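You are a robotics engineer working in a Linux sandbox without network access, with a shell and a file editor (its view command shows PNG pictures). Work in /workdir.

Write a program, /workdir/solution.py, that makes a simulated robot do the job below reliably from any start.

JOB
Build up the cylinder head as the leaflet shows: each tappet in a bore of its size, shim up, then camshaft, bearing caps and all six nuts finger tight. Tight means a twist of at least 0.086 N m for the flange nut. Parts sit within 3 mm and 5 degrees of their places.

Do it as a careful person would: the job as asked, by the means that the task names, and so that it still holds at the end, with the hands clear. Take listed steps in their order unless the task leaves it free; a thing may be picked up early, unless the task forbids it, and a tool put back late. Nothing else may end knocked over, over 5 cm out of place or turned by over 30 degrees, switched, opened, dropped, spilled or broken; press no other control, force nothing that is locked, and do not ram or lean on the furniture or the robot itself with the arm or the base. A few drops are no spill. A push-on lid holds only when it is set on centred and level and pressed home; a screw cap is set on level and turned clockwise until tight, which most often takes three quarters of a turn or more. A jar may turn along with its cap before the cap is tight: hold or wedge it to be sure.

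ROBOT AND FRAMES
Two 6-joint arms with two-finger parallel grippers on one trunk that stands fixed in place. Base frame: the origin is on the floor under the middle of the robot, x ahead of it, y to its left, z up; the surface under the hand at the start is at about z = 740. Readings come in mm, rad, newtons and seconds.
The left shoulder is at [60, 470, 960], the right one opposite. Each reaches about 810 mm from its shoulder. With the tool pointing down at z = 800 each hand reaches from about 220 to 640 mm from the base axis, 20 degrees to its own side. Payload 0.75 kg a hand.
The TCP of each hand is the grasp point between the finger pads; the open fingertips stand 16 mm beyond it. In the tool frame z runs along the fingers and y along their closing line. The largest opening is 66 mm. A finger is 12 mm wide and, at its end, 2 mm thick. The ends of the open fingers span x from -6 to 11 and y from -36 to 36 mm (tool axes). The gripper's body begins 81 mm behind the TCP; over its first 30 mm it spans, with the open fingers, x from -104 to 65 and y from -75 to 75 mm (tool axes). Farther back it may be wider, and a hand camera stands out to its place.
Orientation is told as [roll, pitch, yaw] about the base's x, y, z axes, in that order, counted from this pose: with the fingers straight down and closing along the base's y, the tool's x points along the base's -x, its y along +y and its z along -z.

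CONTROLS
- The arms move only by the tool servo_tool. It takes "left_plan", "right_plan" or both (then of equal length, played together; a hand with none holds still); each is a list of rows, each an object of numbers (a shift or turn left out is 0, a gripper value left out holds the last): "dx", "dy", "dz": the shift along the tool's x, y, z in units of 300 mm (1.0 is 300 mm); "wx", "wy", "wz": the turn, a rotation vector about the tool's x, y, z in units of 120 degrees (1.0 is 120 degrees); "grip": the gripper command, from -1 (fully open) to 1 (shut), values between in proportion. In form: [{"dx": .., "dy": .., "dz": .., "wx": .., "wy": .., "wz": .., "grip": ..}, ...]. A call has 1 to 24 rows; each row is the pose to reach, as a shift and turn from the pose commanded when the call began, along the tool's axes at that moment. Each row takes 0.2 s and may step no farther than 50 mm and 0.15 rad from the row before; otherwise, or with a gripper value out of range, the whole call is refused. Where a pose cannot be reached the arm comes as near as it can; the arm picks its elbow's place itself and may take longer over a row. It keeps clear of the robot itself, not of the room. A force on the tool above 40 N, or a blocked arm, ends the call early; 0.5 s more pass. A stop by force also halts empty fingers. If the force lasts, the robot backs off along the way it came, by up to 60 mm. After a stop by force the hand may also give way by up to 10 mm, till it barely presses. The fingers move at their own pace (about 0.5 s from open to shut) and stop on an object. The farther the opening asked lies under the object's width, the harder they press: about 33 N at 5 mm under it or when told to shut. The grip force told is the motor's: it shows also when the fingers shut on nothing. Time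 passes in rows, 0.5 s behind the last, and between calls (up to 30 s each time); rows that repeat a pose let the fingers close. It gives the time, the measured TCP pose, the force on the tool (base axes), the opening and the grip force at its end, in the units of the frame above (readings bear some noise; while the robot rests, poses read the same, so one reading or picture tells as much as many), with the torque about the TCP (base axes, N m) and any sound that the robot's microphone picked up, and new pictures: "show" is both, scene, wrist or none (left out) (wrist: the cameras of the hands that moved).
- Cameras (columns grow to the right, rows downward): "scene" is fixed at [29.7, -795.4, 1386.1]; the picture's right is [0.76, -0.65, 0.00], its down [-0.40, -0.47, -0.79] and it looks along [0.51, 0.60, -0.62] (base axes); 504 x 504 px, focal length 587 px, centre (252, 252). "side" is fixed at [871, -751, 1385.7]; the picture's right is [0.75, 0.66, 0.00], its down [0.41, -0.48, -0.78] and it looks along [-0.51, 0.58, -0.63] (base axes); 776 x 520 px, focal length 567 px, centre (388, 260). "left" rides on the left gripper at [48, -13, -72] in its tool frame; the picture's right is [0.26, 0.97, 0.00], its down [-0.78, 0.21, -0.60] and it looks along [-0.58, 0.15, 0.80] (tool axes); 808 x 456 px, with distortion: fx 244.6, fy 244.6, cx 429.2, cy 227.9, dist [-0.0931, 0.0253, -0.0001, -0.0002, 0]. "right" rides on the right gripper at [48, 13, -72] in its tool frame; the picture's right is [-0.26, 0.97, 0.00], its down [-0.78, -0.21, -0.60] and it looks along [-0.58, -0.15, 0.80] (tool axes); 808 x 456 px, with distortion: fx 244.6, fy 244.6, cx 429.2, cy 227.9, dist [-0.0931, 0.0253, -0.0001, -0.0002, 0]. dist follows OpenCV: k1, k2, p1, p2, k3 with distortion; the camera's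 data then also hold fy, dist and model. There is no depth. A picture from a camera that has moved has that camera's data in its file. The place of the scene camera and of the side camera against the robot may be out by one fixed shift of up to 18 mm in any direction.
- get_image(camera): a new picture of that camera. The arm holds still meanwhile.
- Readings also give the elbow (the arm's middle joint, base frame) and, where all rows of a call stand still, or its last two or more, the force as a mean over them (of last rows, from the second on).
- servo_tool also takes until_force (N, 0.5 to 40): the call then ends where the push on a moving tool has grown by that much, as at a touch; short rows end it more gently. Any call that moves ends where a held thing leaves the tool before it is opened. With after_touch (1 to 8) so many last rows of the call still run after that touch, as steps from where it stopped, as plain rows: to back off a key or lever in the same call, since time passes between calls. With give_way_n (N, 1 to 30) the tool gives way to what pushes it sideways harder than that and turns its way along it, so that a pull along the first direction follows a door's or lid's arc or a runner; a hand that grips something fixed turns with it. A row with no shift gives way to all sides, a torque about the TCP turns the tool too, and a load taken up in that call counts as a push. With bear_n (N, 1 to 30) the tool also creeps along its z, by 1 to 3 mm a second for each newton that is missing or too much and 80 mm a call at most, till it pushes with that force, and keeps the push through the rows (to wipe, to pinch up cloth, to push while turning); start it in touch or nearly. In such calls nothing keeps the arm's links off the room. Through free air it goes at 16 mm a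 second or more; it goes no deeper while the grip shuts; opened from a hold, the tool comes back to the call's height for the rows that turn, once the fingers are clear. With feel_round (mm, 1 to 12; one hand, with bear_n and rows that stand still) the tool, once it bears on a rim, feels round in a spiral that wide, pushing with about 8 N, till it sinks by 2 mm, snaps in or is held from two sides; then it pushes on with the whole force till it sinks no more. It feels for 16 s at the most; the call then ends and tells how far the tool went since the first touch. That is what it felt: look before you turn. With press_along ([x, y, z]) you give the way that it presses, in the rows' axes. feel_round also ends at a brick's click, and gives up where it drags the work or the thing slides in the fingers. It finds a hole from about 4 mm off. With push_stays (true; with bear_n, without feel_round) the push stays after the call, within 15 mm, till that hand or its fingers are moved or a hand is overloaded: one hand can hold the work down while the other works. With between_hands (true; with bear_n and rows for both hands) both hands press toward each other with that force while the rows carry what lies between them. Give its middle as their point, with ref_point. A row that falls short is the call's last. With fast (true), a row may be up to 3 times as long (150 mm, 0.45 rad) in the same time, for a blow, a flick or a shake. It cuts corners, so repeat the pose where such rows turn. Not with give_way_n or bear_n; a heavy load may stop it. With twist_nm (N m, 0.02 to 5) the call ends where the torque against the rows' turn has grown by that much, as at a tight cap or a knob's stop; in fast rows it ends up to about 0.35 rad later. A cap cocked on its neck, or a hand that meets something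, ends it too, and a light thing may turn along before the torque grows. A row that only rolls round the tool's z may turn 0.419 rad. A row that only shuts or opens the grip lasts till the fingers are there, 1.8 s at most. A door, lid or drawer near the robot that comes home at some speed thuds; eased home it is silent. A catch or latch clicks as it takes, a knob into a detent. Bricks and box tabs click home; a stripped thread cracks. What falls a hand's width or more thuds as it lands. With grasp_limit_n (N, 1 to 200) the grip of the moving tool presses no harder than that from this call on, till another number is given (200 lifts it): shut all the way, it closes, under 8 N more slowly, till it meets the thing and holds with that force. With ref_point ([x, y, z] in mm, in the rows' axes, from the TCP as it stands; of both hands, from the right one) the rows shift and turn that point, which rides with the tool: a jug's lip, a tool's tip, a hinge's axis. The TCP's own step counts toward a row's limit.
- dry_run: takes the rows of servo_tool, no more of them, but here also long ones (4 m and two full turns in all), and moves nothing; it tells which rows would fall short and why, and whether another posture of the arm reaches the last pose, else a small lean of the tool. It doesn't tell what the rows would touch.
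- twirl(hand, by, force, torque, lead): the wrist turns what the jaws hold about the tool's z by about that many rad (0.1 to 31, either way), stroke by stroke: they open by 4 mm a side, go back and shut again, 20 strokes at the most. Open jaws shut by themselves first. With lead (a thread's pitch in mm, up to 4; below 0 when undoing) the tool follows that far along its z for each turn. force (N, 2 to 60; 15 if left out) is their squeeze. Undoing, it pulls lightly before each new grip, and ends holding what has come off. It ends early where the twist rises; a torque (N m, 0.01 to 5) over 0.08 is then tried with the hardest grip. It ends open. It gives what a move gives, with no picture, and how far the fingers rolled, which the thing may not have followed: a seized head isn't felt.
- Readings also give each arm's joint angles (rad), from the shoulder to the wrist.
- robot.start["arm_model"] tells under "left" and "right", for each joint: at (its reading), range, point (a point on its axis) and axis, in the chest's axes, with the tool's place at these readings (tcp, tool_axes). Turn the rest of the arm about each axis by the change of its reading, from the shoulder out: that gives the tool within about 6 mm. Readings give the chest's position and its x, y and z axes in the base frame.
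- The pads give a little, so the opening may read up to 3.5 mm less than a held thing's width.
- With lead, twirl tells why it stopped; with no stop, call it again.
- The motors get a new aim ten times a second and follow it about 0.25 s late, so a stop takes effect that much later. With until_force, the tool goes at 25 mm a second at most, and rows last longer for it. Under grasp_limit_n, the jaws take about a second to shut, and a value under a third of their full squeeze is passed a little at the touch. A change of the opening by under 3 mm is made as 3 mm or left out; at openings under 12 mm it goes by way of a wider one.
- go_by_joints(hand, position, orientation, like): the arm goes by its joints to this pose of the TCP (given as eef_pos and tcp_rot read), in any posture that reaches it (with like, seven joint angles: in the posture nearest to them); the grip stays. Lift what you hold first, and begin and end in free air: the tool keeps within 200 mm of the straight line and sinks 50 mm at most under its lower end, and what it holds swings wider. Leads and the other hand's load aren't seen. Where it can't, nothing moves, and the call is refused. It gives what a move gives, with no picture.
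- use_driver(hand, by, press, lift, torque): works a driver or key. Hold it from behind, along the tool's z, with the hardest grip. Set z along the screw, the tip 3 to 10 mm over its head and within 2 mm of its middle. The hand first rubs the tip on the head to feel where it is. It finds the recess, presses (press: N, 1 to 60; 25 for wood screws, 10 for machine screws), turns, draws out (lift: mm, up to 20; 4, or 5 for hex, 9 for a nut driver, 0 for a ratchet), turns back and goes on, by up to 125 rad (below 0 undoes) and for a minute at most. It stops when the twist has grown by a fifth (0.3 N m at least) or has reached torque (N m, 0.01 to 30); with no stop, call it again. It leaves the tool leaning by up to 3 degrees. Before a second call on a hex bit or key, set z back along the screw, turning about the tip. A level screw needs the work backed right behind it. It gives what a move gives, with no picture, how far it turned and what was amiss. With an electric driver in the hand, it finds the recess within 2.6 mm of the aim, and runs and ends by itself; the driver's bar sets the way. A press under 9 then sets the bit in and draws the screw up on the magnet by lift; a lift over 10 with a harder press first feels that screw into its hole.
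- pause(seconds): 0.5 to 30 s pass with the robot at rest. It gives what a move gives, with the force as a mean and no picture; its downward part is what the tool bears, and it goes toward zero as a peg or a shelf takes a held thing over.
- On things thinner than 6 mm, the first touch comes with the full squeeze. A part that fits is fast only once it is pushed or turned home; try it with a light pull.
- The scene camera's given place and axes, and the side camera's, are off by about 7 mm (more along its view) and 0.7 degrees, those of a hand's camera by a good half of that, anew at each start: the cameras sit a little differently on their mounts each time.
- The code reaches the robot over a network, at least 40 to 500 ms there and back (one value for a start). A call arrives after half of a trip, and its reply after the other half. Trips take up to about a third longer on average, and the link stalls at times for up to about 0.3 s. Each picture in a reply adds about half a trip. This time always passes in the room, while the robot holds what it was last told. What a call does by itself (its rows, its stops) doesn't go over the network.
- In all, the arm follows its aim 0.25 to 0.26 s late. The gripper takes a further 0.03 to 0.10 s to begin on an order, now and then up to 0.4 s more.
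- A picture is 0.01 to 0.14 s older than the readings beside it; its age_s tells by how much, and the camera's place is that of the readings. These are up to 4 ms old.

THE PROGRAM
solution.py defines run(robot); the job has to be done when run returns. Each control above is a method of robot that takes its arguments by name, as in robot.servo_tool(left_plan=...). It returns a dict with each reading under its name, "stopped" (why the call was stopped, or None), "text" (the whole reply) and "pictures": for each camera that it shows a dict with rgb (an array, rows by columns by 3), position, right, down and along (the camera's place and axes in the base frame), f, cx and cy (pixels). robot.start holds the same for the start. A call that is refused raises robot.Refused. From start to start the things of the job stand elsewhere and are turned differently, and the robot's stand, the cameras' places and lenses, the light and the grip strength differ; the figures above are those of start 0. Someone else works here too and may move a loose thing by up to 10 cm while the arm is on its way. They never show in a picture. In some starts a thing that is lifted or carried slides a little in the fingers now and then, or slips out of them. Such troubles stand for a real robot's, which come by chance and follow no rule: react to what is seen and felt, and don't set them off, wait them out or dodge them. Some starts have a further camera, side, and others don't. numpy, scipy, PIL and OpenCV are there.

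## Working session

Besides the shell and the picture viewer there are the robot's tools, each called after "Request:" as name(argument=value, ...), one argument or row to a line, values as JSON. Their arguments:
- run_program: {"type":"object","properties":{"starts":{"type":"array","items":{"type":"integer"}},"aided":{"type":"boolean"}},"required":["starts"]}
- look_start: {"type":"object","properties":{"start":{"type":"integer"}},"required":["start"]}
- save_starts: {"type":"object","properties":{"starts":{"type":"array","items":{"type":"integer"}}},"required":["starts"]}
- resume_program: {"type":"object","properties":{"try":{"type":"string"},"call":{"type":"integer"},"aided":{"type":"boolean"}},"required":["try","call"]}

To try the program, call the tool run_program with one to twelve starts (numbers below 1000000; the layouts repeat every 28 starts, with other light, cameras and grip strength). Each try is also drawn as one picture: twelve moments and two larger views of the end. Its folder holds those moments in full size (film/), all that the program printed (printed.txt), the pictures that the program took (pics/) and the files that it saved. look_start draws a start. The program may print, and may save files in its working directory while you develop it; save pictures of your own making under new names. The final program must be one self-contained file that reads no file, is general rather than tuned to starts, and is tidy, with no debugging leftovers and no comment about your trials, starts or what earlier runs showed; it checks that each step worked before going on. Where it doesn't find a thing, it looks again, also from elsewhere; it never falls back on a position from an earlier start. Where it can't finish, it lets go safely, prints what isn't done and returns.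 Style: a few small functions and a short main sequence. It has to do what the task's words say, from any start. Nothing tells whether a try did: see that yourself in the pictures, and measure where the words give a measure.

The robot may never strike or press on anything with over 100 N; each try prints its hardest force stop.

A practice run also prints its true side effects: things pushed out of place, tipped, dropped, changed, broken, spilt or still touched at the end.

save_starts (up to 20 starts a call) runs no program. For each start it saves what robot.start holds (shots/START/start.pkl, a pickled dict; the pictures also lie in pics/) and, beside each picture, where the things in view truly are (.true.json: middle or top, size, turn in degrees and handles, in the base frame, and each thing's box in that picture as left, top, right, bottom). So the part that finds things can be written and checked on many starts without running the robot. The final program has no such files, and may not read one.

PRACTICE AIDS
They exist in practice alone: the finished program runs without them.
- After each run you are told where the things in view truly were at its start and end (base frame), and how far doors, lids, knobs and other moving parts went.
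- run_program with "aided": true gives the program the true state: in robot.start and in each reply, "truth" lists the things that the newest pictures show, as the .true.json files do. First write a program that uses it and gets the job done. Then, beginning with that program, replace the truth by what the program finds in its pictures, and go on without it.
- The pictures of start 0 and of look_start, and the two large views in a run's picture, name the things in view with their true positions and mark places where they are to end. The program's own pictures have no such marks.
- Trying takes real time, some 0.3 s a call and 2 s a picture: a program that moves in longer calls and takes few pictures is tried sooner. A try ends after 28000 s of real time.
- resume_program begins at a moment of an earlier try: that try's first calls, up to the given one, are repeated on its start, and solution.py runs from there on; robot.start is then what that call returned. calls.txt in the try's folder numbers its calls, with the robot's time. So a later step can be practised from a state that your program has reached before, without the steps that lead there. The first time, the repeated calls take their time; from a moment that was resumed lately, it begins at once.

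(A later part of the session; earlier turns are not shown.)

```bash
cd /workdir && cat src/7_job.py
```

```text
# ---------------------------------------------------------------- the job

BENCH_MIDDLE = np.array([500.0, -40.0, DECK])
CAMSHAFT_WEIGHT, THREAD_PITCH = 13.0, 1.25


def find_head(view, centre, span, yaws):
    frames = [upright(centre, yaw) for yaw in yaws]
    match = sweep(view, HEAD, frames, span, 6, [0.1, 0.1, 0.1, 40, 40, 40], 4)[0]
    trace("find_head", match[:2], match.frame[:3, 3]) #D
    return match.frame if match.share > 0.5 and match.count > 120 else None


def find_camshaft(view, frames):
    """Sweeps for the camshaft; as its lobes repeat, one way of lining them up has to match clearly best."""
    shifts = [shift(along * X) for along in (-52, -40, -12, 0, 12, 40, 52)]
    turns = [turn(roll * DEG * X) for roll in range(0, 360, 20)]
    repeats = [shift(92 * step * X) @ turn(120 * step * DEG * X) @ spin for step in (-1, 0, 1) for spin in spins(2)]
    first = sweep(view, CAMSHAFT.shape, frames, 270, 6, STANDING, 12)[0]
    for moves in (shifts, turns, repeats, turns, repeats):
        if first.count < 55:
            return []
        matches = [fit([(view, CAMSHAFT.shape)], first.frame @ move, [0.3, 0.1, 0.1, 8, 8, 8]) for move in moves]
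        *_, second, first = sorted(matches, key=lambda match: match.evidence)
    return [first] if first.evidence > second.evidence + 6 else []


def calibrate_arm(arm, arms, gauge):
    """Finds the head, and learns from several sights of it how the arm's readings err."""
    for along in (0, 120, -120):
        arm.swing(arm.vantage(BENCH_MIDDLE + along * Y, 330))
        seen = find_head(arm.view(), BENCH_MIDDLE + along * Y, 200, np.arange(66, 115, 6) * DEG)
        if seen is not None:
            break
    else:
        raise Trouble("the cylinder head was not found")
    gauge = gauge or Gauge(arms, upright([*seen[:2, 3], DECK], heading(seen)))
    gauge.add(arm, seen)
    for along, distance, *angles in ((0, 230, 45, 0, 0), (60, 200, 35, 35, 0), (-60, 200, 35, -35, 0),
                                     (60, 210, 5, 0, 50), (-60, 210, 5, 0, -50)):
        arm.swing(arm.vantage(carried(gauge.head, [along, 0, 30]), distance, *np.radians(angles)))
        seen = find_head(arm.view(), gauge.head[:3, 3], 24, [heading(gauge.head)])
        if seen is not None:
            trace("before", deviation(gauge.head, seen)) #D
            gauge.add(arm, seen)
    trace("offsets", np.degrees(arm.offsets), gauge.head[:3, 3], np.degrees(heading(gauge.head))) #D
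    arm.swing(arm.parking)
    return gauge


class Job:
    def __init__(self, robot):
        self.arms = Arm(robot, "left"), Arm(robot, "right")
        self.scene, self.last_seen = Scene(self.arms, upright(BENCH_MIDDLE, 90 * DEG)), {}
        self.lost, self.empty_spots = set(), []
        self.drift = np.eye(4)

    def calibrate(self):
        gauge = None
        for arm in self.arms:
            arm.jump(arm.parking)
            arm.find_mount()
        for arm in self.arms:
            gauge = calibrate_arm(arm, self.arms, gauge)
        self.scene.head = gauge.head
        beside = [330, 60, -60], [330, 20, -60], [20, 165, -60], [-330, 0, -60], [-330, 60, -60]
        self.last_seen = {kind.name: carried(gauge.head, offset) for kind, offset in zip(KINDS, beside)}

    # ------------------------------------------------------------ moving

    def park(self, arm):
        if length(arm.tool[:3, 3] - arm.parking[:3, 3]) > 60:
            self.cross(arm, arm.parking)

    def travel(self, arm, tool):
        self.park(self.arms[arm is self.arms[0]])
        self.drift = np.eye(4)
        self.cross(arm, tool)

    def cross(self, arm, tool):
        """Rises as far as the things on the way need, swings across and comes down to the pose."""
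        reach = EASY_REACH if arm.weight else FULL_REACH
        for height in range(780, 1060, 20):
            start, end = (arm.drawn_in(raised(end, max(height - end[2, 3], 0)), reach) for end in (arm.tool, tool))
            if self.scene.leeway(arm, [arm.motors_for(start), *arm.arc(start, end)]) > 18:
                break
        trace("cross", arm.side, height, tool[:3, 3], level=1) #D
        if height > arm.tool[2, 3]:
            arm.slide(start, 12)
        arm.swing(end)
        if height > tool[2, 3]:
            arm.slide(tool, 10)

    def hoist(self, arm, tool):
        """Where the shoulder is too weak to rise as far as this pose needs, lifts with the hand folded in."""
        if arm.motors_for(tool)[1] < arm.motors[1] - 0.04 and arm.torque(arm.motors) > SHOULDER_LIFTS:
            arm.slide(raised(arm.tool, 50))
            ways = [arm.folding(aside, slope, arm.motors_for(raised(tool, 80))[1])
                    for aside in np.arange(-6, 7) * 0.15 for slope in np.arange(8, 16) * 0.05]
            ways = [way for way in ways if self.scene.leeway(arm, way) > 10]
            if not ways:
                raise Trouble(f"no room to lift the {arm.load.kind.name}")
            arm.follow(min(ways, key=lambda way: arm.torque(way[-32])))

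    def recover(self):
        """Gets the arms going again after a stop, and notes a part that has left the fingers."""
        for arm in self.arms:
            if arm.load and arm.opening < arm.hold.width - 6:
                self.forget(arm.load)
                arm.load, arm.weight = None, 0.0
            if arm.astray:
                arm.slide(raised(arm.tool, 40 + arm.weight), 8)
                with contextlib.suppress(Trouble):
                    arm.jump(arm.drawn_in(arm.tool, EASY_REACH))

    # ------------------------------------------------------------ looking

    def look(self, arm):
        view = arm.view()
        view.blinds += self.scene.things()
        return view

    def forget(self, part):
        trace("LOST", part.kind.name, part.frame[:3, 3], versus(part)) #D
        self.scene.parts.remove(part)
        self.last_seen[part.kind.name] = part.middle
        self.lost.add(part.kind.name)

    def note(self, view, kind, match):
        """Takes a match for a part of this sort, if it is sure and not in line with one that is known."""
        part, eye = Part(kind, match.frame), view.camera[:3, 3]
        share, count = (0.53, 140) if kind is CAMSHAFT else (0.75, 44)
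        share += 0.07 * sum(length(part.middle - spot) < 10 for spot in self.empty_spots)
        known = any(length(np.cross(other.middle - eye, unit(part.middle - eye))) < 14 for other in self.scene.parts)
        if match.share > share and match.count > count and not known and self.scene.missing(kind):
            self.scene.parts.append(part)
            if kind.name not in self.lost:
                self.scene.first_places.append((kind, part.frame))
            if kind is CAMSHAFT and self.scene.cradle is None and abs(part.frame[2, 3] - PLATE - 28) < 7:
                self.scene.cradle = upright([*part.frame[:2, 3], PLATE], heading(part.frame))
            trace("found", kind.name, match[:2], to_six(match.frame) * [57, 57, 57, 1, 1, 1], versus(part)) #D

    def survey(self, view, centre):
        """Adds what stands round this point and is not known yet; a part that was lost may lie in any way."""
        for kind in KINDS:
            lost = kind.name in self.lost
            levels = [BENCH + 1] + [self.scene.head[2, 3]] * lost
            for lying, level in itertools.product(kind.rests if lost or kind is CAMSHAFT else kind.rests[:1], levels):
                frames = [upright([*centre, level], yaw) @ lying.frame for yaw in lying.yaws]
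                if self.scene.missing(kind):
                    for match in (find_camshaft(view, frames) if kind is CAMSHAFT else
                                  sweep(view, kind.shape, frames, 150, lying.step, STANDING, 12)):
                        if -18 < match.frame[2, 3] - frames[0][2, 3] < 14 or kind is CAMSHAFT:
                            self.note(view, kind, match)

    def search(self, kind, views):
        """Looks over the bench, from where the parts of this sort are likeliest, until all are known."""
        offsets = sorted(itertools.product(range(-330, 331, 110), range(-900, 901, 180)), key=length)
        centres = [centre for centre in self.last_seen[kind.name][:2] + offsets
                   if 200 < centre[0] < self.scene.head[0, 3] + 230 and abs(centre[1]) < 620]
        for centre in centres[:views]:
            if not self.scene.missing(kind):
                return
            arm = self.arms[int(centre[1] < 0)]
            self.travel(arm, arm.vantage(np.r_[centre, BENCH + 15], 255, 10 * DEG))
            if arm.opening < 60:
                arm.grip(66)
            view = self.look(arm)
            keep("survey", view, arm, self, centre=centre) #D
            self.survey(view, centre)

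    def locate(self, arm, part):
        """Finds a loose part again, close to where it was last seen."""
        view, before = self.look(arm), part.frame
        match = refind(view, part.kind.shape, [before], part.spread(STANDING))
        trace("locate", match[:2], deviation(part.frame, match.frame)) #D
        keep("locate", view, arm, self, part=part, match=match) #D
        if match.share < (0.3 if part.kind is CAMSHAFT else 0.45) or match.count < 15:
            self.forget(part)
            self.empty_spots.append(part.middle)
            raise Trouble(f"the {part.kind.name} is not where it was")
        part.frame = match.frame
        if apart(before, part.frame)[0] > 10 * DEG:
            raise Trouble(f"the {part.kind.name} has turned")

    def find_drift(self, view):
        """Notes the small motion from where the head is known to be to where this picture has it."""
        head = self.scene.head
        pivot = shift(carried(inverse(head), view.camera[:3, 3] + 100 * view.camera[:3, 2]))
        match = fit([(view, HEAD)], self.drift @ head, [0.01, 0.01, 0.01, 2, 2, 2], pivot=pivot)
        trace("head", match[:2], deviation(self.scene.head, match.frame)) #D
        if match.count > 40 and match.share > 0.4:
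            self.drift = match.frame @ inverse(head)

    def check_load(self, arm, by_head=False):
        """Finds how the part lies in the fingers, and where the head is; a part that has slid needs a new plan."""
        part, view = arm.load, self.look(arm)
        match = find_in_hand(view, part.kind.shape, part.frame, part.spread(IN_HAND), arm.grasp @ shift(PAD))
        trace("in hand", match[:2], deviation(arm.hold.tool @ shift(PAD), inverse(match.frame) @ arm.tool @ shift(PAD)), "w", arm.opening, "lean", np.degrees(lean(match.frame)), versus(part)) #D
        keep("hand", view, arm, self, part=part, match=match) #D
        if match.share > 0.3:
            part.frame, arm.grasp = match.frame, inverse(match.frame) @ arm.tool
        if np.any(apart(arm.hold.tool @ shift(PAD), arm.grasp @ shift(PAD)) > [7 * DEG, 4]):
            arm.hold = arm.hold._replace(tool=arm.grasp)
            raise Trouble(f"the {part.kind.name} has slid in the fingers")
        if by_head:
            self.find_drift(view)

    def inspect(self, arm, part, home):
        """Finds a part that was let go; gives how far over its home it sits, or infinity if it is not in line."""
        view = self.look(arm)
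        self.find_drift(view)
        match = refind(view, part.kind.shape, [part.frame, self.drift @ home], part.spread(SEATED))
        part.frame = inverse(self.drift) @ match.frame
        error = to_six(inverse(home) @ part.frame)
        trace("inspect", match[:2], error * [57, 57, 57, 1, 1, 1], versus(part)) #D
        keep("inspect", view, arm, self, part=part, match=match) #D
        if match.share < 0.3:
            self.forget(part)
            raise Trouble(f"the {part.kind.name} is gone")
        in_line = length(error[3:5]) < 2.5 and length(error[:2]) < (14 if part.kind is CAMSHAFT else 5) * DEG
        return error[5] if in_line else np.inf

    # ------------------------------------------------------------ handling

    def take(self, arm, part, hold):
        part.frame = self.scene.choose_stop(arm, part, hold, [Stop(part.frame)]).frame
        self.travel(arm, raised(part.frame @ hold.tool, 45))
        arm.grip(self.scene.widest(arm.tool, hold.width, part, 28))
        self.locate(arm, part)
        arm.grip(self.scene.widest(part.frame @ hold.tool, hold.width, part))
        arm.slide(raised(part.frame @ hold.tool, 10))
        self.locate(arm, part)
        goal = carried(part.frame @ hold.tool, PAD)
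        arm.centre(goal, PAD, 1.0)
        arm.lower(goal, PAD)
        self.locate(arm, part)
        error = to_six(shift(-PAD) @ inverse(arm.tool) @ part.frame @ hold.tool @ shift(PAD))
        trace("grasp error", error * [57, 57, 57, 1, 1, 1], versus(part)) #D
        if length(error[3:]) > 4:
            raise Trouble(f"the fingers missed the {part.kind.name}")
        arm.grip(0, 3)
        trace("shut", arm.opening, hold.width) #D
        if not -3.5 < arm.opening - hold.width < 2.5:
            arm.let_go(hold.width + 8)
            raise Trouble(f"the fingers did not close on the {part.kind.name}")
        arm.grasp = hold.tool @ shift(PAD) @ inverse(from_six(error * [0, 1, 0, 1, 0, 1])) @ shift(-PAD)
        arm.load, arm.hold = part, hold

    def lift(self, arm):
        arm.weight = CAMSHAFT_WEIGHT * (arm.load.kind is CAMSHAFT)
        for rise in (1, 35)[not arm.weight:]:
            arm.slide(raised(arm.tool, rise))
        self.check_load(arm)

    def put(self, arm, stop):
        """Sets the held part down at a stop and lets go; at its seat it first has to go in."""
        part, by_head = arm.load, stop.frame[2, 3] > DECK - 25
        guided, leeway = stop.guided, part.kind.leeway if stop.guided else 5
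        self.hoist(arm, stop.frame @ arm.grasp)
        self.travel(arm, raised(stop.frame @ arm.grasp, guided + 25))
        self.check_load(arm, by_head)
        arm.slide(raised(self.drift @ stop.frame @ arm.grasp, guided + 8), 4)
        for within in (1.2, 0.4) if guided else (1.2,):
            self.check_load(arm, by_head)
            spot, foot = (self.drift @ stop.frame)[:3, 3], inverse(arm.grasp)[:3, 3]
            arm.centre(spot + (guided + 3) * Z, foot, within)
        arm.lower(spot - (0 if guided else 2) * Z, foot, guided)
        self.check_load(arm, by_head)
        trace("lowered", deviation(self.drift @ stop.frame, part.frame)) #D
        if part.frame[2, 3] - (self.drift @ stop.frame)[2, 3] > leeway:
            raise Trouble(f"the {part.kind.name} would not go down")
        self.release(arm)

    def roll(self, arm, stop):
        """Turns the camshaft where it lies in its saddles."""
        axis = [*arm.load.frame[:2, 3], stop.frame[2, 3] - CAMSHAFT.aim]
        arm.slide(pose(stop.frame[:3, :3], axis) @ arm.grasp)
        self.release(arm)

    def release(self, arm):
        arm.let_go(self.scene.widest(arm.tool, arm.opening + 1, arm.load))
        arm.slide(raised(arm.tool, 35))

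    def transfer(self, seat):
        """Makes the next move that brings a part nearer to its seat."""
        home, arm = self.scene.head @ seat.frame, next((arm for arm in self.arms if arm.load), None)
        part = arm.load if arm else self.next_part(seat)
        route = self.scene.plan(part, seat, bool(arm))
        bedded = part.kind is CAMSHAFT and np.all(np.abs(carried(inverse(home), part.frame[:3, 3])) < [2.5, 5, 8])
        if not arm:
            arm = route.arm
            if route.cost == np.inf:
                self.forget(part)
                raise Trouble(f"no way to bring the {part.kind.name} to its place")
            self.take(arm, part, route.hold)
            if not bedded:
                self.lift(arm)
        stop = self.scene.choose_stop(arm, part, arm.hold, route.stops)
        trace("STOP", "roll" if bedded and not arm.weight else "seat" if stop.guided else "relay", stop.frame[:3, 3], "lean", np.degrees(lean(stop.frame)), stop.short, "hand", 180 - np.degrees(lean(stop.frame @ arm.hold.tool))) #D
        if bedded and not arm.weight:
            self.roll(arm, stop)
        else:
            self.put(arm, stop)
        part.frame, part.moves = pose(stop.frame[:3, :3], part.frame[:3, 3]), part.moves + 1
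        if stop.guided and self.sits(arm, part, seat):
            part.seat = seat

    def sits(self, arm, part, seat):
        """Whether a part is down in its seat, or a nut on its thread; the camshaft is rolled true while a hand can."""
        home = self.scene.head @ seat.frame
        home = pose((part.frame if part.kind in (CAP, NUT) else home)[:3, :3], home[:3, 3])
        if self.inspect(arm, part, home) > (NUT.entry - 2 if part.kind is NUT else 2.5):
            return False
        return not (part.kind is CAMSHAFT and lean(part.frame) > 3.5 * DEG and part.moves < 6
                    and self.scene.route(part, self.scene.goals(seat, False)).cost < np.inf)

    def next_part(self, seat):
        """The loose part for this seat: the one that is on its way, or else the nearest."""
        where = (self.scene.head @ seat.frame)[:3, 3]
        for views in (4, 60):
            self.search(seat.kind, views)
            loose = [part for part in self.scene.parts if part.kind is seat.kind and not part.seat]
            if loose:
                return min(loose, key=lambda part: length(part.middle - where) + 1000 * (not part.moves))
        raise Missing(f"no further {seat.kind.name} was found")

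    def fill(self, seat):
        """Moves parts until one sits in this seat, and tightens it if it is a nut."""
        for _ in range(8):
            part = next((part for part in self.scene.parts if part.seat is seat), None)
            if part:
                return self.tighten(part) if part.kind is NUT else None
            self.transfer(seat)
        raise Trouble(f"the {seat.kind.name} does not sit right")

    def tighten(self, nut):
        """Runs a nut down in strokes of a sixth of a turn, until it stays and forces the fingers apart."""
        arm, hold, azimuth = self.scene.plan_strokes(nut)
        home = self.scene.head @ nut.seat.frame
        arm.grip(24)
        self.travel(arm, upright(nut.frame[:3, 3] + 28 * Z, azimuth - SIXTH / 2) @ hold.tool)
        height = np.clip(self.inspect(arm, nut, pose(nut.frame[:3, :3], home[:3, 3])), 0, NUT.entry)
        foot, angle = upright((self.drift @ home)[:3, 3], azimuth), (azimuth - heading(nut.frame)) % SIXTH
        trace("TIGHTEN", arm.side, tilt_of(hold), np.degrees(azimuth), np.degrees(angle), float(height)) #D
        arm.slide(foot @ upright(height * Z, -angle) @ hold.tool, 4)
        arm.grip(0)
        arm.follow(arm.stroke(raised(foot, height), hold.tool, angle, SIXTH))
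        trim = 0.0
        for _ in range(60):
            tight = arm.ratchet(raised(foot, height + trim), hold.tool, height < 1.2)
            trim = np.clip(trim + ((foot @ hold.tool)[2, 3] + height - arm.tool[2, 3]) / 3, -3, 3)
            height = max(height - THREAD_PITCH / 6, 0)
            if tight:
                break
        arm.let_go(24)
        arm.slide(raised(arm.tool, 30))
        nut.frame = upright(foot[:3, 3], heading(arm.tool))
        if not (self.inspect(arm, nut, upright(home[:3, 3], heading(arm.tool))) < 2 and tight):
            raise Trouble("the flange nut is not tight")

    # ------------------------------------------------------------ persisting

    def persist(self, tries, step, *arguments):
        """Does a step, and begins it again when it goes wrong."""
        for left in reversed(range(tries)):
            try:
                self.recover()
                return step(*arguments)
            except Trouble as trouble:
                trace("TROUBLE", trouble) #D
                self.troubled(trouble) #D
                if isinstance(trouble, Missing) or not left:
                    raise

    def withdraw(self, arm):
        """Puts down what the hand still holds and takes it out of the way."""
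        if arm.load:
            stops = [Stop(frame) for frame in self.scene.relays(arm.load)]
            self.put(arm, self.scene.choose_stop(arm, arm.load, arm.hold, stops))
        arm.grip(min(arm.opening + 8, 66))
        self.park(arm)


def run(robot):
    robot = Spy(robot) #D
    job, undone = Job(robot), list(SEATS)
    try:
        job.persist(3, job.calibrate)
        for kind in KINDS:
            job.persist(3, job.search, kind, 8)
        save(job, "found") #D
        for seat in SEATS:
            job.persist(15, job.fill, seat)
            del undone[0]
            save(job, "seat%d" % (15 - len(undone))) #D
    except Trouble as trouble:
        print(f"Stopped: {trouble}. Not done:", ", ".join(seat.kind.name for seat in undone))
    for arm in job.arms:
        with contextlib.suppress(Trouble):
            job.persist(3, job.withdraw, arm)
    trace("END", len(undone)) #D
```

```bash
cd /workdir && cat src/5_parts.py src/6_plan.py
```

```text
# ---------------------------------------------------------------- parts

PAD = np.array([3.0, 0.0, 13.0])

Hold = namedtuple("Hold", "tool width cost")
Rest = namedtuple("Rest", "frame yaws step")
Seat = namedtuple("Seat", "kind frame")


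class Kind(namedtuple("Kind", "name shape spins holds rolls rests entry aim leeway")):
    """A sort of part.

    spins: the turns that leave it as it is; holds: the ways to take it; rolls: more holds, to turn it over;
    rests: the ways it can lie, the usual one first. The rest are heights over its seat: where it enters
    its guide, where it is to be let go, and by how much it may fall short of that.
    """


class Part:
    def __init__(self, kind, frame):
        self.kind, self.frame, self.seat, self.moves = kind, frame, None, 0

    @property
    def middle(self):
        return carried(self.frame, self.kind.shape.middle)

    @property
    def fallen(self):
        return self.kind is not CAMSHAFT and bool(lean(self.frame) > 35 * DEG)

    def spread(self, usual):
        return LOOSE if self.kind is CAMSHAFT or usual is STANDING and lean(self.frame) > 4 * DEG else usual


def spins(count):
    return np.array([turn(2 * np.pi * index / count * Z) for index in range(count)])


def pinches(width, lowest, azimuth=0.0, middle=0.0, cost=0.0, step=5):
    """Holds from above at all tilts, with the fingertips that far over the part's foot."""
    holds = []
    for tilt in np.arange(-40, 71, step):
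        tool = shift(middle) @ pointing(azimuth, tilt * DEG) @ shift(-PAD)
        tool = raised(tool, lowest - carried(tool, [[7.8, 0, FINGERTIP], [-1.5, 0, FINGERTIP]])[:, 2].min())
        holds.append(Hold(tool, width, cost + abs(tilt) / 200 + max(abs(tilt) - 20, 0) / 50))
    return holds


def rolls(width, point, closing, cost=0.0):
    """Holds on a point of a part from all round a closing line, which is the y of that pose."""
    return [Hold(shift(point) @ closing @ pointing(0, tilt * DEG) @ shift(-PAD), width, cost)
            for tilt in range(0, 360, 10)]


def lobe_holds():
    """Holds on the lobe at the camshaft's balance point; with its nose slanting away from the hand it would slip."""
    holds = []
    for roll, azimuth, tilt in itertools.product(range(-180, 180, 10), (0, np.pi), range(-35, 36, 5)):
        askew = (roll + 30) * DEG
        ahead, behind = np.maximum(np.array([16.3, -16.3]) * np.cos(askew) + 7, 16.4)
        depth = np.clip(16.3 * np.sin(askew) + 2, 3.5, 7)
        lobe = shift(BORE_SIDE * X) @ turn(roll * DEG * X) @ shift([0, (ahead - behind) / 2, -depth])
        if not 0.4 < np.sin(askew) < 0.7:
            holds.append(Hold(lobe @ pointing(azimuth, tilt * DEG) @ shift(-PAD), ahead + behind,
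                              abs(tilt) / 75 + abs(np.sin(2 * askew)) / 2.5))
    return holds


def rest(height, axis, angle, yaws, step):
    """The part turned about a level axis and lifted till it just lies on a top."""
    return Rest(shift(height * Z) @ turn(angle * DEG * axis), np.radians(yaws), step)


def tappet(name, radius):
    holds = pinches(2 * radius, 16) + pinches(2 * radius, 20, cost=0.6)
    rests = [rest(0, X, 0, [0], 3), rest(radius, Y, 90, range(0, 360, 15), 3), rest(27, X, 180, [0], 3)]
    return Kind(name, tappet_shape(radius), spins(72), holds, rolls(2 * radius, 13.5 * Z, np.eye(4)), rests,
                BORE_DEPTH, 8, 3.5)


LARGE, SMALL = tappet("large tappet", 16.5), tappet("small tappet", 14)
CAMSHAFT = Kind("camshaft", camshaft_shape(), spins(1), lobe_holds(), [],
                [rest(height, X, 0, range(0, 180, 4), 6) for height in (38, 21)], 14, 1.5, 10)
CAP = Kind("bearing cap", cap_shape(), spins(2),
           sum((pinches(15.8, 10, np.pi / 2, -back * Y, back / 100) for back in (0, 12, 24)), []), [],
           [rest(0, X, 0, range(0, 180, 12), 3.5)], 32.4, 2, 26)
NUT = Kind("flange nut", nut_shape(), spins(6), pinches(13.3, 3.2, SIXTH / 2), [],
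           [rest(0, X, 0, [0, 20, 40], 2)], 12.4, 7, 2.5)
KINDS = LARGE, SMALL, CAMSHAFT, CAP, NUT

SEATS = ([Seat(LARGE, shift([saddle + BORE_SIDE, 0, -BORE_DEPTH])) for saddle in SADDLES]
         + [Seat(SMALL, shift([saddle - BORE_SIDE, 0, -BORE_DEPTH])) for saddle in SADDLES]
         + [Seat(CAMSHAFT, shift(SADDLE_TOP * Z))]
         + [Seat(CAP, shift([saddle, 0, SADDLE_TOP])) for saddle in SADDLES]
         + [Seat(NUT, shift([saddle, way * STUD_SIDE, SADDLE_TOP + 20])) for way in (-1, 1) for saddle in SADDLES])

# ---------------------------------------------------------------- planning

class Stop(namedtuple("Stop", "frame cost guided short", defaults=(0, 0, 0))):
    """A pose to let a part go in.

    guided: how far it has by then gone into its seat; short: how far over it the hand may begin to run out of room.
    """


Route = namedtuple("Route", "cost arm hold stops")


class Scene:
    """What is known of the bench, and which ways of moving a part it leaves free."""

    def __init__(self, arms, head):
        self.arms, self.head, self.cradle = arms, head, None
        self.parts, self.first_places = [], []

    def things(self, without=None):
        leaflet = self.head @ shift([0, -200, BENCH - DECK]) @ turn(32 * DEG * X)
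        fixtures = [(HEAD, self.head), (BEAM, np.eye(4)), (LEAFLET, leaflet)]
        fixtures += [(CRADLE, self.cradle)] * (self.cradle is not None)
        return fixtures + [(part.kind.shape, part.frame) for part in self.parts if part is not without]

    def missing(self, kind):
        return sum(seat.kind is kind for seat in SEATS) - sum(part.kind is kind for part in self.parts)

    def clearance(self, tools, points, without, enough):
        """For each pose, how near these points of the tool come to anything; the hand's body gets a margin."""
        spots = carried(tools, points).reshape(-1, 3)
        margins = np.tile(np.clip(-points[:, 2] / 8 - 4, 0, 12), len(tools))
        gaps = np.minimum(spots[:, 2] - BENCH + 1 - margins, enough)
        for shape, frame in self.things(without):
            corners, near = carried(frame, shape.skin), np.arange(len(spots))
            for axis in (2, 1, 0):
                low, high, values = corners[:, axis].min(), corners[:, axis].max(), spots[near, axis]
                near = near[(values > low - enough - 12) & (values < high + enough + 12)]
            if len(near):
                distances = shape.distance(carried(inverse(frame), spots[near]))
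                gaps[near] = np.minimum(gaps[near], distances - margins[near])
        return gaps.reshape(len(tools), -1).min(1)

    def leeway(self, arm, path):
        """How near the hand and its load come to anything on the way through these motor angles."""
        points = gripper_points(arm.opening, arm.opening)
        if arm.load:
            points = np.r_[points, carried(inverse(arm.grasp), arm.load.kind.shape.skin)]
        tools = np.array([links(arm.shoulder, motors + arm.offsets)[-1] for motors in path])
        return self.clearance(tools, points, arm.load, 20).min()

    def widest(self, tool, width, part, most=16):
        """How far the fingers may open round a part."""
        return next((opening for opening in np.minimum(width + np.arange(most, 7, -4), 66)
                     if self.clearance(tool[None], gripper_points(width, opening), part, 3)[0] > 1.5), width + 5)

    def effort(self, arm, tools, width, part, rise=40):
        """What it costs the arm to hold something that wide in each pose; a further move would cost 1."""
        room = np.minimum(arm.room(tools), arm.room(raised(tools, rise)))
        steep = np.maximum(np.pi - lean(tools) - 50 * DEG, 0)
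        strain = 3 * np.maximum(arm.motors_for(tools)[:, 1] - 0.8, 0) if part.kind is CAMSHAFT else 0
        ease, fits = np.zeros(len(tools)), (room > 0) & (steep < 25 * DEG)
        if fits.any():
            gap = self.clearance(tools[fits], gripper_points(width, width + 5), part, 2.8)
            ease[fits] = np.minimum(room[fits] / 0.15, (gap - 0.3) / 2.5)
        return np.where(ease > 0, 3 * (1 - ease) ** 2 + np.maximum(0.6 - room, 0) / 3 + steep + strain, np.inf)

    def efforts(self, arm, part, hold, stops):
        """The effort of a hold on the part at each of these stops, for each of the part's spins."""
        frames = np.array([raised(stop.frame, stop.short) for stop in stops])
        tools = frames[:, None] @ part.kind.spins @ hold.tool
        return self.effort(arm, tools.reshape(-1, 4, 4), hold.width, part).reshape(len(stops), -1)

    def goals(self, seat, cramped):
        """The stops at which a part may be let go at its seat; where it is cramped, also rolled or leaning."""
        frame, guided = raised(self.head @ seat.frame, seat.kind.aim), seat.kind.entry - seat.kind.aim
        ways = [(np.eye(4), 0, 0), (np.eye(4), 0.4, 2.5)]
        if seat.kind is NUT:
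            ways = [(spin, 0, 0) for spin in spins(36)[:6]]
        elif seat.kind is CAMSHAFT and cramped:
            ways += [(turn(roll * DEG * X), 0.8 + 1.5 * bool(roll) + abs(roll) / 25, 5) for roll in range(-180, 180, 10)]
        elif seat.kind is not CAP and cramped:
            ways += [(turn(way * DEG * Z) @ turn(tilt * DEG * Y), tilt / 3, 2.5)
                     for tilt in (4, 7, 10) for way in range(30, 151, 30)]
        return [Stop(frame @ way, cost, guided, short) for way, cost, short in ways]

    def relays(self, part):
        """Poses in which a part can be put down, to be taken again in another way."""
        kind = part.kind
        firsts = [frame for other, frame in self.first_places if other is kind]
        if kind is CAMSHAFT:
            return firsts
        spots = [frame[:3, 3] for frame in firsts]
        if kind is not CAP:
            spots += [carried(self.head, [along, side, 0]) for along in (-126, -46, 46, 126) for side in (-33, 33)]
        if kind in (CAP, NUT) and self.cradle is not None:
            spots += [carried(self.cradle, along * X) for along in (-46, -23, 0)]
        others = [other.middle for other in self.parts if other is not part and not other.seat]
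        spots = [spot for spot in spots if all(length(spot - other) > 40 for other in others)]
        frames = [upright(spot, yaw * DEG) for spot in spots for yaw in range(0, 360 // len(kind.spins), 10)]
        for spot, lying, yaw in itertools.product(spots[:part.fallen], kind.rests[1:], range(0, 360, 20)):
            frame = upright(spot, yaw * DEG) @ lying.frame
            frames.append(shift((spot - carried(frame, kind.shape.middle)) * [1, 1, 0]) @ frame)
        return frames

    def route(self, part, stops):
        """The cheapest way over these stops: its cost, its first arm and hold, and what it costs from each stop on."""
        takes = list(itertools.product(self.arms, part.kind.holds + part.kind.rolls * part.fallen))
        efforts = np.array([self.efforts(arm, part, hold, [Stop(part.frame), *stops]).min(1) for arm, hold in takes])
        costs, final = np.transpose([(stop.cost, stop.guided) for stop in stops])
        for _ in range(5):
            totals = efforts + (efforts[:, 1:] + costs).min(1, keepdims=True) + [[hold.cost + 1] for _, hold in takes]
            costs = np.where(final, costs, totals[:, 1:].min(0))
        stops = [stop._replace(cost=cost) for stop, cost in zip(stops, costs)]
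        return Route(totals[:, 0].min(), *takes[totals[:, 0].argmin()], stops)

    def plan(self, part, seat, thorough=False):
        """The route straight to the seat if that is easy, or else the best by way of relays."""
        route = self.route(part, self.goals(seat, False))
        if thorough or route.cost > 2.2:
            route = self.route(part, self.goals(seat, True) + [Stop(frame, np.inf) for frame in self.relays(part)])
        trace("PLAN", part.kind.name, part.frame[:3, 3], route.arm.side, float(route.cost), "tilt", tilt_of(route.hold)) #D
        return route

    def choose_stop(self, arm, part, hold, stops):
        """Of these stops and their spins, the best for an arm that holds the part so."""
        costs = self.efforts(arm, part, hold, stops) + [[stop.cost] for stop in stops]
        if costs.min() == np.inf:
            raise Trouble(f"no room for the hand with the {part.kind.name}")
        index, spin = np.unravel_index(costs.argmin(), costs.shape)
        return stops[index]._replace(frame=stops[index].frame @ part.kind.spins[spin])

    def plan_strokes(self, nut):
        """The arm, the hold and the azimuth at which a clockwise sixth of a turn begins."""
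        choices = []
        for arm, hold in itertools.product(self.arms, pinches(18, 3.2, SIXTH / 2, step=2.5)):
            efforts = [self.effort(arm, shift(nut.frame[:3, 3] - drop * Z) @ spins(72) @ hold.tool, hold.width, nut, 0)
                       for drop in (0, NUT.aim)]
            costs = hold.cost + np.max([np.roll(efforts, back, 1) for back in range(13)], axis=(0, 1))
            choices.append((costs.min(), arm, hold, costs.argmin() * 5 * DEG))
        cost, *choice = min(choices, key=lambda choice: choice[0])
        trace("strokes cost", float(cost)) #D
        if cost == np.inf:
            raise Trouble("no room to turn the nut")
        return choice
```

```bash
cd /workdir && cat src/2_shapes.py src/3_vision.py
```

```text
# ---------------------------------------------------------------- models

def brightness(rgb):
    return rgb @ np.float32([0.45, 0.45, 0.1])


def whiteness(rgb):
    """Measured partly by ratios, so that steel shows its edges whatever it mirrors."""
    return 0.7 * rgb.min(2) + 25 * np.log(rgb.min(2) + 10)


def warmth(rgb):
    return rgb[..., 0] - 0.6 * rgb[..., 2]


def shade(rgb):
    return 16 * np.sqrt(rgb.max(2))


def not_black(rgb):
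    return np.minimum(rgb.max(2), 130)


class Shape:
    """The edges that a thing shows in a picture, and the solids that it is made of.

    An edge sample holds: point, tangent, way into its face, the face's normal, and
    whether that face is brighter (1), darker (-1) or either (0) than what lies beyond.
    """

    def __init__(self, colour=brightness):
        self.colour = colour
        self.edges, self.outlines, self.blocks, self.rods, self.pits = [], [], [], [], []
        self.low, self.high = np.full(3, np.inf), np.full(3, -np.inf)

    def line(self, start, end, inward, normal, sign, count):
        start, end = np.array(start, float), np.array(end, float)
        for part in (np.arange(count) + 0.5) / count:
            self.edges.append(np.r_[start + part * (end - start), unit(end - start), inward, normal, sign])

    def ring(self, centre, radius, sign, count, axis=Z):
        first = np.cross(Y, axis)
        for angle in np.arange(count) * 2 * np.pi / count:
            out = first * np.cos(angle) + np.cross(axis, first) * np.sin(angle)
            self.edges.append(np.r_[centre + radius * out, np.cross(axis, out), -out, axis, sign])

    def groove(self, low, high, radius, count):
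        for angle in np.arange(count) * 2 * np.pi / count:
            out, along = turn(angle * Z)[:3, :2].T
            for height, inward in ((low, Z), (high, -Z)):
                self.edges.append(np.r_[radius * out + height * Z, along, inward, unit(out - 0.15 * Z), -1])

    def box(self, corner, opposite):
        low, high = np.minimum(corner, opposite), np.maximum(corner, opposite)
        self.blocks.append((np.r_[np.eye(3), -np.eye(3)], np.r_[high, -low]))
        self.low, self.high = np.minimum(self.low, low), np.maximum(self.high, high)

    def rod(self, start, end, radius, sign=0, counts=None):
        """A cylinder; counts tells how many samples its sides and its two ends get."""
        start, end = np.array(start, float), np.array(end, float)
        self.rods.append((start, end, radius))
        girth = radius * (1 - unit(end - start))
        self.low, self.high = np.minimum(self.low, start - girth), np.maximum(self.high, end + girth)
        if counts:
            self.outlines.append((start, end, radius, sign, counts))

    @property
    def middle(self):
        return (self.low + self.high) / 2

    def skin(self):
        """Points on the box that encloses the thing."""
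        ticks = [np.linspace(low, high, 2 + int((high - low) / 20)) for low, high in zip(self.low, self.high)]
        return np.array(list(itertools.product(*ticks)))

    def samples(self, eye):
        rows = [np.reshape(self.edges, (-1, 13))]
        for start, end, radius, sign, counts in self.outlines:
            axis = unit(end - start)
            along = (eye - start) @ axis
            across = eye - start - along * axis
            front = unit(across)
            side = np.cross(axis, front)
            limit = np.arccos(min(radius / (length(across) + 1e-6), 1))
            parts = (np.arange(counts[0])[:, None] + 0.5) / max(counts[0], 1)
            for way in (-1, 1):
                out = front * np.cos(limit) + way * side * np.sin(limit)
                rows.append(np.c_[start + parts * (end - start) + radius * out,
                                  np.tile(np.r_[axis, -out, front, sign], (counts[0], 1))])
            for centre, count, inward in ((start, counts[1], axis), (end, counts[2], -axis)):
                parts = (2 * np.arange(count)[:, None] + 1) / max(count, 1) - 1
                facing = (eye - centre) @ inward < 0
                angles = np.pi + parts * (np.pi - limit) if facing else parts * limit
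                out = front * np.cos(angles) + side * np.sin(angles)
                rows.append(np.c_[centre + radius * out, np.cross(axis, out), -out if facing else 0 * out + inward,
                                  np.tile(np.r_[unit(eye - centre), sign], (count, 1))])
        return np.vstack(rows)

    def hides(self, points, eye, margin=-0.3):
        """Which points the solids hide from the eye."""
        rays = eye - points + 1e-9
        hidden, sunk = np.zeros((2, len(points)), bool)
        for centre, radius in self.pits:
            rise = (centre[2] - points[:, 2]) / rays[:, 2]
            inside = (length((points - centre)[:, :2]) < radius + 0.1) & (rise > 1e-4)
            hidden |= inside & (length((points + rise[:, None] * rays - centre)[:, :2]) > radius - 1)
            sunk |= inside
        for index, (normals, limits) in enumerate(self.blocks):
            speed = rays @ normals.T
            cross = (limits + margin - points @ normals.T) / speed
            enter, leave = np.where(speed < 0, cross, 0).max(1), np.where(speed > 0, cross, 1).min(1)
            hidden |= (leave > np.maximum(enter, 0)) & ~(sunk & (index == 0))
        for start, end, radius in self.rods:
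            axis = unit(end - start)
            along, speed = (points - start) @ axis, rays @ axis
            ends = np.array([-margin - along, length(end - start) + margin - along]) / speed
            enter, leave = np.maximum(ends.min(0), 0), np.minimum(ends.max(0), 1)
            off, drift = points - start - along[:, None] * axis, rays - speed[:, None] * axis
            nearest = np.clip(-(off * drift).sum(1) / ((drift ** 2).sum(1) + 1e-9), enter, leave)
            hidden |= (leave > enter) & (length(off + nearest[:, None] * drift) < radius + margin)
        return hidden

    def distance(self, points):
        """How far each point lies from the solids."""
        gaps = [length(np.maximum(points @ normals.T - limits, 0)) for normals, limits in self.blocks]
        for start, end, radius in self.rods:
            axis = unit(end - start)
            along = (points - start) @ axis
            across = length(points - start - along[..., None] * axis) - radius
            gaps.append(np.hypot(np.maximum(across, 0), np.maximum(np.maximum(-along, along - length(end - start)), 0)))
        return np.min(gaps, axis=0)


BENCH, PLATE, DECK = 740.0, 751.0, 814.0
SADDLES, STUD_SIDE, BORE_SIDE = (-92.0, 0.0, 92.0), 23.0, 26.1
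SADDLE_TOP, STUD_TOP, BORE_DEPTH = 28.9, 61.3, 15.3
FINGERTIP = 16.8


def head_shape():
    """Origin in the middle of the deck, x towards the sprocket end."""
    shape = Shape()
    shape.box([-146.3, -59.6, BENCH - DECK], [146.3, 59.6, 0])
    for way in (-1, 1):
        shape.line([way * 146.3, -50, 0], [way * 146.3, 50, 0], -way * X, Z, 1, 20)
        shape.line([-146.3, way * 59.6, 4.3], [146.3, way * 59.6, 4.3], -way * Y, Z, 1, 40)
        shape.box([-146.3, way * 52.6, 0], [146.3, way * 59.6, 4.3])
        for along in (-119.1, -101.1, 101.1, 119.1):
            shape.ring(np.array([along, way * 74, -58.7]), 4.9, 1, 6)
    for saddle in SADDLES:
        for along, radius in ((saddle + BORE_SIDE, 17.0), (saddle - BORE_SIDE, 14.55)):
            shape.ring(along * X, radius, -1, 32)
            shape.ring(along * X - BORE_DEPTH * Z, 8.4, -1, 16)
            shape.pits.append((along * X, radius))
        shape.box([saddle - 8, -31.7, 0], [saddle + 8, 31.7, SADDLE_TOP - 12.2])
        for way in (-1, 1):
            face, end, top = saddle + way * 7.75, way * 31.7, SADDLE_TOP
            shape.box([saddle - 8, way * 9.8, 0], [saddle + 8, end, top])
            shape.rod([saddle, way * STUD_SIDE, top], [saddle, way * STUD_SIDE, STUD_TOP], 3.65, -1, (8, 4, 6))
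            shape.line([face, -31.7, 0], [face, 31.7, 0], Z, way * X, -1, 12)
            shape.line([saddle - 7, end, 0], [saddle + 7, end, 0], Z, way * Y, -1, 4)
            shape.line([saddle - 7, end, top], [saddle + 7, end, top], -Z, way * Y, -1, 4)
            shape.line([saddle - 7, way * 12.2, top], [saddle + 7, way * 12.2, top], way * Y, Z, 1, 4)
            for side in (-1, 1):
                shape.line([face, side * 12.2, top], [face, side * 31.7, top], -Z, way * X, -1, 5)
                shape.line([face, side * 31.7, 0], [face, side * 31.7, top], -side * Y, way * X, 0, 5)
    return shape


def finger_shape(opening):
    """Both fingers in the tool frame; each is a wedge that widens away from its tip."""
    shape = Shape(not_black)
    shape.low, shape.high = np.array([-30, -80, -90]), np.array([30, 80, FINGERTIP])
    for way in (-1, 1):
        inner = opening / 2 + 0.15
        tip = np.array([0, way * inner, FINGERTIP])
        far, near = np.array([-0.36, way * 0.099, -1]), np.array([0.21, way * 0.412, -1])
        shape.line(tip + 7.1 * X, tip - 0.8 * X, -Z, -Z, -1, 8)
        shape.line(tip - 1.53 * X + far, tip - 1.53 * X + 50 * far, X, X - Z, -1, 24)
        corner = tip + [7.8, way * 2.88, 0]
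        shape.line(corner + near, corner + 33 * near, -X, -X - Z, -1, 24)
        normals = unit(np.array([Z, [1, 0, 0.21], [-1, 0, 0.36], [0, -way, -0.099], [0, way, 0.412]]))
        shape.blocks.append((normals, (normals * [tip, corner, tip - 1.53 * X, tip, corner]).sum(1)))
    return shape


def tappet_shape(radius):
    shape = Shape(whiteness)
    shape.rod(0 * Z, 27 * Z, radius)
    shape.ring(27 * Z, radius - 0.4, 1, 30)
    shape.ring(27 * Z, radius - 2.62, -1, 42)
    shape.groove(12, 15, radius, 30)
    return shape


def cap_shape():
    shape = Shape(whiteness)
    shape.box([-7.9, -31.85, 0], [7.9, 31.85, 20])
    for way in (-1, 1):
        shape.line([way * 7.9, -31, 20], [way * 7.9, 31, 20], -way * X, Z, 1, 20)
        shape.line([-7, way * 31.85, 20], [7, way * 31.85, 20], -way * Y, Z, 1, 8)
        shape.ring(np.array([0, way * STUD_SIDE, 20]), 4.45, -1, 16)
    return shape


def nut_shape():
    shape = Shape(warmth)
    shape.rod(0 * Z, 12 * Z, 6.6)
    shape.ring(12 * Z, 4.08, -1, 30)
    for side in range(6):
        out, along = turn(side * 60 * DEG * Z)[:3, :2].T
        shape.line(6.66 * out - 3.2 * along + 12 * Z, 6.66 * out + 3.2 * along + 12 * Z, -out, Z, 1, 5)
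    return shape


def camshaft_shape():
    """Origin in the middle journal, x towards the sprocket, the outer lobes' noses up."""
    shape = Shape(shade)
    shape.rod(-133.3 * X, 173.7 * X, 12, 0, (40, 0, 0))
    lobes = [saddle + way * BORE_SIDE for saddle in SADDLES for way in (-1, 1)]
    for lobe, roll in zip(lobes, (0, 120, 120, -120, -120, 0)):
        nose = turn(roll * DEG * X)[:3, 2]
        for out, radius, count in ((0, 16.4, 10), (8.1, 11.7, 8), (16.3, 7, 6)):
            shape.rod((lobe - 6) * X + out * nose, (lobe + 6) * X + out * nose, radius, -1, (3, count, count))
        for way in (-1, 1):
            shape.ring((lobe + 6 * way) * X, 12, 1, 20, way * X)
    for collar in (81, 103):
        shape.rod((collar - 1.2) * X, (collar + 1.2) * X, 15.5, 0, (0, 10, 10))
    shape.rod(159.5 * X, 164 * X, 28, -1, (2, 20, 20))
    return shape


def cradle_shape():
    """Origin in the middle of the plate's top."""
    shape = slab_shape([-114.5, -27.5, BENCH - PLATE], [114.5, 27.5, 0])
    for post in (-92, 46):
        shape.box([post - 5.5, -25, 0], [post + 5.5, 25, 30])
    return shape


def slab_shape(corner, opposite):
    shape = Shape()
    shape.box(corner, opposite)
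    return shape


def gripper_points(closed, opening):
    """Points on the skin of the hand, with the fingers anywhere between the two openings."""
    points = []
    for back in (0, 2, *range(5, 58, 4), 63, 69, 80):
        thin = -1.5 - 0.36 * min(back, 60), 7.8 + 0.21 * min(back, 60) + 8 * (48 < back < 70)
        wide = closed / 2 + 0.1 * back, opening / 2 + 2.3 + 0.41 * min(back, 48)
        ticks = [np.linspace(low, high, 2 + int((high - low) / 5)) for low, high in (thin, wide)]
        points += [(x, way * y, FINGERTIP - back) for x, y, way in itertools.product(*ticks, (-1, 1))
                   if x in thin or y in wide]
    points += itertools.product((-22, 25), np.linspace(-77, 77, 11), (-81, -100))
    points += itertools.product((-30, 30), (-35, 35), (-130, -165, -200))
    bumps = (47, -80), (57, -70), (66, -80), (57, -90), (35, -80), (-50, -112), (-75, -102), (-104, -90), (-124, -125)
    return np.array(points + [(x, y, z) for x, z in bumps for y in (-24, -8, 8, 24)])


HEAD, CRADLE = head_shape(), cradle_shape()
BEAM, LEAFLET = slab_shape([-150, -650, BENCH], [205, 650, 915]), slab_shape([-220, -60, 0], [260, 0, 310])


# ---------------------------------------------------------------- vision

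STANDING, SEATED = [0.004, 0.004, 0.2, 8, 8, 2], [0.03, 0.03, 0.1, 3, 3, 5]
LOOSE, IN_HAND = [0.1, 0.1, 0.1, 6, 6, 6], [0.02, 0.04, 0.02, 2, 0.7, 2]


class View:
    """A picture with its camera's pose and the things (shape, pose) that may block its sight."""

    def __init__(self, picture, camera, blinds=()):
        self.rgb, self.camera, self.blinds = picture["rgb"], camera, list(blinds)
        self.focal = np.array([picture["f"], picture.get("fy", picture["f"])])
        self.centre = np.array([picture["cx"], picture["cy"]]) - 0.5
        self.lens = picture.get("dist", np.zeros(5))
        self.size = np.array(self.rgb.shape[1::-1])
        self.cache = {}

    def pixels(self, points):
        """Where points of the base frame appear; far outside if they are out of sight."""
        local = carried(inverse(self.camera), points)
        flat = local[..., :2] / np.maximum(local[..., 2:], 1)
        square = (flat ** 2).sum(-1, keepdims=True)
        flat = flat * (1 + square * (self.lens[0] + square * self.lens[1]))
        return np.where((local[..., 2:] > 15) & (square < 4.4), flat * self.focal + self.centre, -99)

    def grey(self, colour):
        if colour not in self.cache:
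            self.cache[colour] = cv2.GaussianBlur(colour(self.rgb.astype(np.float32)), (0, 0), 0.6)
        return self.cache[colour]

    def slopes(self, colour, blur):
        """The way in which the picture gets brighter, with strong edges all counted alike."""
        if (colour, blur) not in self.cache:
            grey = cv2.GaussianBlur(self.grey(colour), (0, 0), blur)
            slopes = np.dstack([cv2.Sobel(grey, -1, 1, 0), cv2.Sobel(grey, -1, 0, 1)]) * (blur / 3.2)
            slopes /= length(slopes)[..., None] + 25
            self.cache[colour, blur] = np.pad(slopes[1:-1, 1:-1], ((1, 1), (1, 1), (0, 0)))
        return self.cache[colour, blur]

    def shows(self, points, own=None):
        """Which points are in the picture and not behind anything but their own shape."""
        pixels = self.pixels(points)
        seen = ((pixels > 3) & (pixels < self.size - 4)).all(1)
        for shape, frame in self.blinds:
            local = carried(inverse(frame), np.r_[points[seen], self.camera[None, :3, 3]])
            if shape is not own and np.all((local.max(0) > shape.low) & (local.min(0) < shape.high)):
                seen[seen] = ~shape.hides(local[:-1], local[-1], 0.5)
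        return seen

    def edges(self, shape, frame, blind=True):
        """The visible samples: points, pixels, the way to the brighter side, and whether that is known."""
        eye = carried(inverse(frame), self.camera[:3, 3])
        rows = shape.samples(eye)
        rows = rows[(unit(eye - rows[:, :3]) * rows[:, 9:12]).sum(1) > 0.08]
        if shape.colour is not not_black:
            rows = rows[~shape.hides(rows[:, :3], eye)]
        if blind:
            rows = rows[self.shows(carried(frame, rows[:, :3]), shape)]
        pixels, along, inward = (self.pixels(carried(frame, rows[:, :3] + 0.1 * step))
                                 for step in (0, rows[:, 3:6], rows[:, 6:9]))
        normals = unit((along - pixels)[:, ::-1] * [-1, 1])
        flipped = ((inward - pixels) * normals).sum(1) * np.where(rows[:, 12] < 0, -1, 1) < 0
        return rows[:, :3], pixels, np.where(flipped[:, None], -normals, normals), rows[:, 12] != 0


def seek(grey, pixels, normals, signed, reach):
    """How far along its normal each sample's edge lies in the picture, and how strong it is."""
    steps = np.arange(-reach - 1, reach + 1.01, 0.5)
    profile = 0
    for aside in (-1, 0, 1):
        spots = (pixels + aside * normals[:, ::-1] * [-1, 1])[:, None] + steps[:, None] * normals[:, None]
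        profile += cv2.remap(grey, spots.astype(np.float32), None, cv2.INTER_LINEAR, borderMode=cv2.BORDER_REPLICATE) / 3
    rise = profile[:, 2:] - profile[:, :-2]
    rise = np.where(signed[:, None], rise, np.abs(rise))
    before, middle, after, steps = rise[:, :-2], rise[:, 1:-1], rise[:, 2:], steps[2:-2]
    peaks = (middle >= after) & (middle > before) & (middle > 4)
    merit = peaks * np.sqrt(np.abs(middle)) * np.exp(-0.7 * (steps / reach) ** 2)
    top = np.arange(len(pixels)), merit.argmax(1)
    bend = np.minimum(before[top] - 2 * middle[top] + after[top], -1e-6)
    return steps[top[1]] + np.clip((before[top] - after[top]) / bend, -1, 1) / 4, middle[top] * peaks[top]


class Match(namedtuple("Match", "count share frame")):
    """How many of a shape's visible samples, and what share of them, lie on edges in this pose."""

    @property
    def score(self):
        return self.count * self.share

    @property
    def evidence(self):
        """By how many the count exceeds what chance would give."""
        return self.count * (1 - 0.35 / max(self.share, 0.01))


def best(matches):
    return max(matches, key=lambda match: match.score)


def fit(sights, guess, spread, reaches=(6, 4, 3, 2, 2), pivot=np.eye(4)):
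    """Moves a pose till the edges lie on those of the pictures; sights are pairs (view, shape).

    spread tells how far it may turn about and shift along the pivot's axes, which ride with the shape.
    A seventh unknown takes up how far blur lets all bright faces bleed into the dark.
    """
    start, drift, stiffness = guess @ pivot, np.zeros(7), np.diag(0.5 / np.square([*spread, 0.15]))
    for reach in reaches:
        frames = start @ [from_six(drift[:6] + way) for way in np.eye(7, 6, -1) * 1e-4] @ inverse(pivot)
        rows = []
        for view, shape in sights:
            points, pixels, normals, signed = view.edges(shape, frames[0])
            if len(points) < 8:
                return Match(0, 0.0, guess)
            rates = ((view.pixels(carried(frames[1:], points)) - pixels) * normals).sum(2) * 1e4
            rows.append(np.r_[seek(view.grey(shape.colour), pixels, normals, signed, reach), rates, [signed]])
        (gaps, strength), rates = np.split(np.hstack(rows), [2])
        step = np.zeros(7)
        for _ in range(6):
            trusted = rates * np.minimum(strength / 20, 1) / (1 + ((gaps - step @ rates) * 4 / reach) ** 2)
            step = np.linalg.solve(trusted @ rates.T + stiffness, trusted @ gaps - stiffness @ drift)
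        drift[:6] += step[:6]
    found = (strength > 6) & (np.abs(gaps - step @ rates) < 1)
    return Match(found.sum(), found.mean(), start @ from_six(drift[:6]) @ inverse(pivot))


def sweep(view, shape, frames, span, step, spread, tries):
    """Shifts these poses over a level grid and fits the shape where it matches best; the best comes first."""
    ticks = np.arange(-span, span + 0.1, step)
    grid = np.stack(np.meshgrid(ticks, ticks, [0]), -1)[:, :, 0]
    pitch = step * view.focal[0] / length(frames[0][:3, 3] - view.camera[:3, 3])
    slopes, merits = view.slopes(shape.colour, round(np.clip(0.6 * pitch, 1, 3), 1)), []
    for frame in frames:
        points, _, normals, signed = view.edges(shape, frame, blind=False)
        chosen = np.flatnonzero(signed)[::1 + signed.sum() // 64]
        merit = np.zeros(grid.shape[:2])
        for point, normal in zip(carried(frame, points[chosen]), normals[chosen]):
            rise = cv2.remap(slopes, view.pixels(point + grid).astype(np.float32), None, cv2.INTER_LINEAR) @ normal
            merit += rise * np.abs(rise) / len(chosen)
        merits.append(merit)
    merit, which = np.max(merits, axis=0), np.argmax(merits, axis=0)
    peaks = np.argwhere((merit >= cv2.dilate(merit, np.ones((5, 5)))) & (merit > 0))
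    peaks = sorted(map(tuple, peaks), key=lambda peak: -merit[peak])[:tries]
    reaches = (int(1.5 * pitch) + 3, 4, 3, 2, 2)
    guesses = [shift(grid[peak]) @ frames[which[peak]] for peak in peaks] or frames[:1]
    matches = [fit([(view, shape)], guess, spread, reaches, pose(guess[:3, :3].T, shape.middle)) for guess in guesses]
    return sorted(matches, key=lambda match: -match.score)


def refind(view, shape, guesses, spread):
    """Finds a thing close to one of these poses; it counts as tipped only if that matches clearly better."""
    pivot = pose(guesses[0][:3, :3].T, shape.middle)
    plain = best([fit([(view, shape)], guess, spread, pivot=pivot) for guess in guesses]
                 + sweep(view, shape, guesses, 9, 1.5, spread, 2))
    if plain.share > 0.85:
        return plain
    tips = [turn(tilt * DEG * turn(way * DEG * Z)[:3, 0]) for tilt in (0, 10, 20, 30) for way in range(0, 360, 30)]
    tipped = sweep(view, shape, guesses[0] @ pivot @ tips[11:] @ inverse(pivot), 12, 1.5, LOOSE, 4)[0]
    return tipped if tipped.score > 1.25 * plain.score else plain


def find_in_hand(view, shape, guess, spread, pivot):
    """Finds a part that may have slid between the pads, or turned about their closing line (the pivot's y)."""
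    plain = best(fit([(view, shape)], guess, spread, reaches, pivot) for reaches in ((2, 2, 2), (4, 3, 2, 2), (8, 5, 3, 2)))
    turns = [turn(angle * DEG * Y) for angle in range(-48, 49, 4)]
    rough = sweep(view, shape, guess @ pivot @ turns @ inverse(pivot), 10.5, 1.5, LOOSE, 4)[0]
    slip = from_six(to_six(inverse(guess @ pivot) @ rough.frame @ pivot) * [0, 1, 0, 1, 0, 1])
    slid = fit([(view, shape)], guess @ pivot @ slip @ inverse(pivot), spread, pivot=pivot)
    return slid if slid.score > 1.15 * plain.score else plain
```

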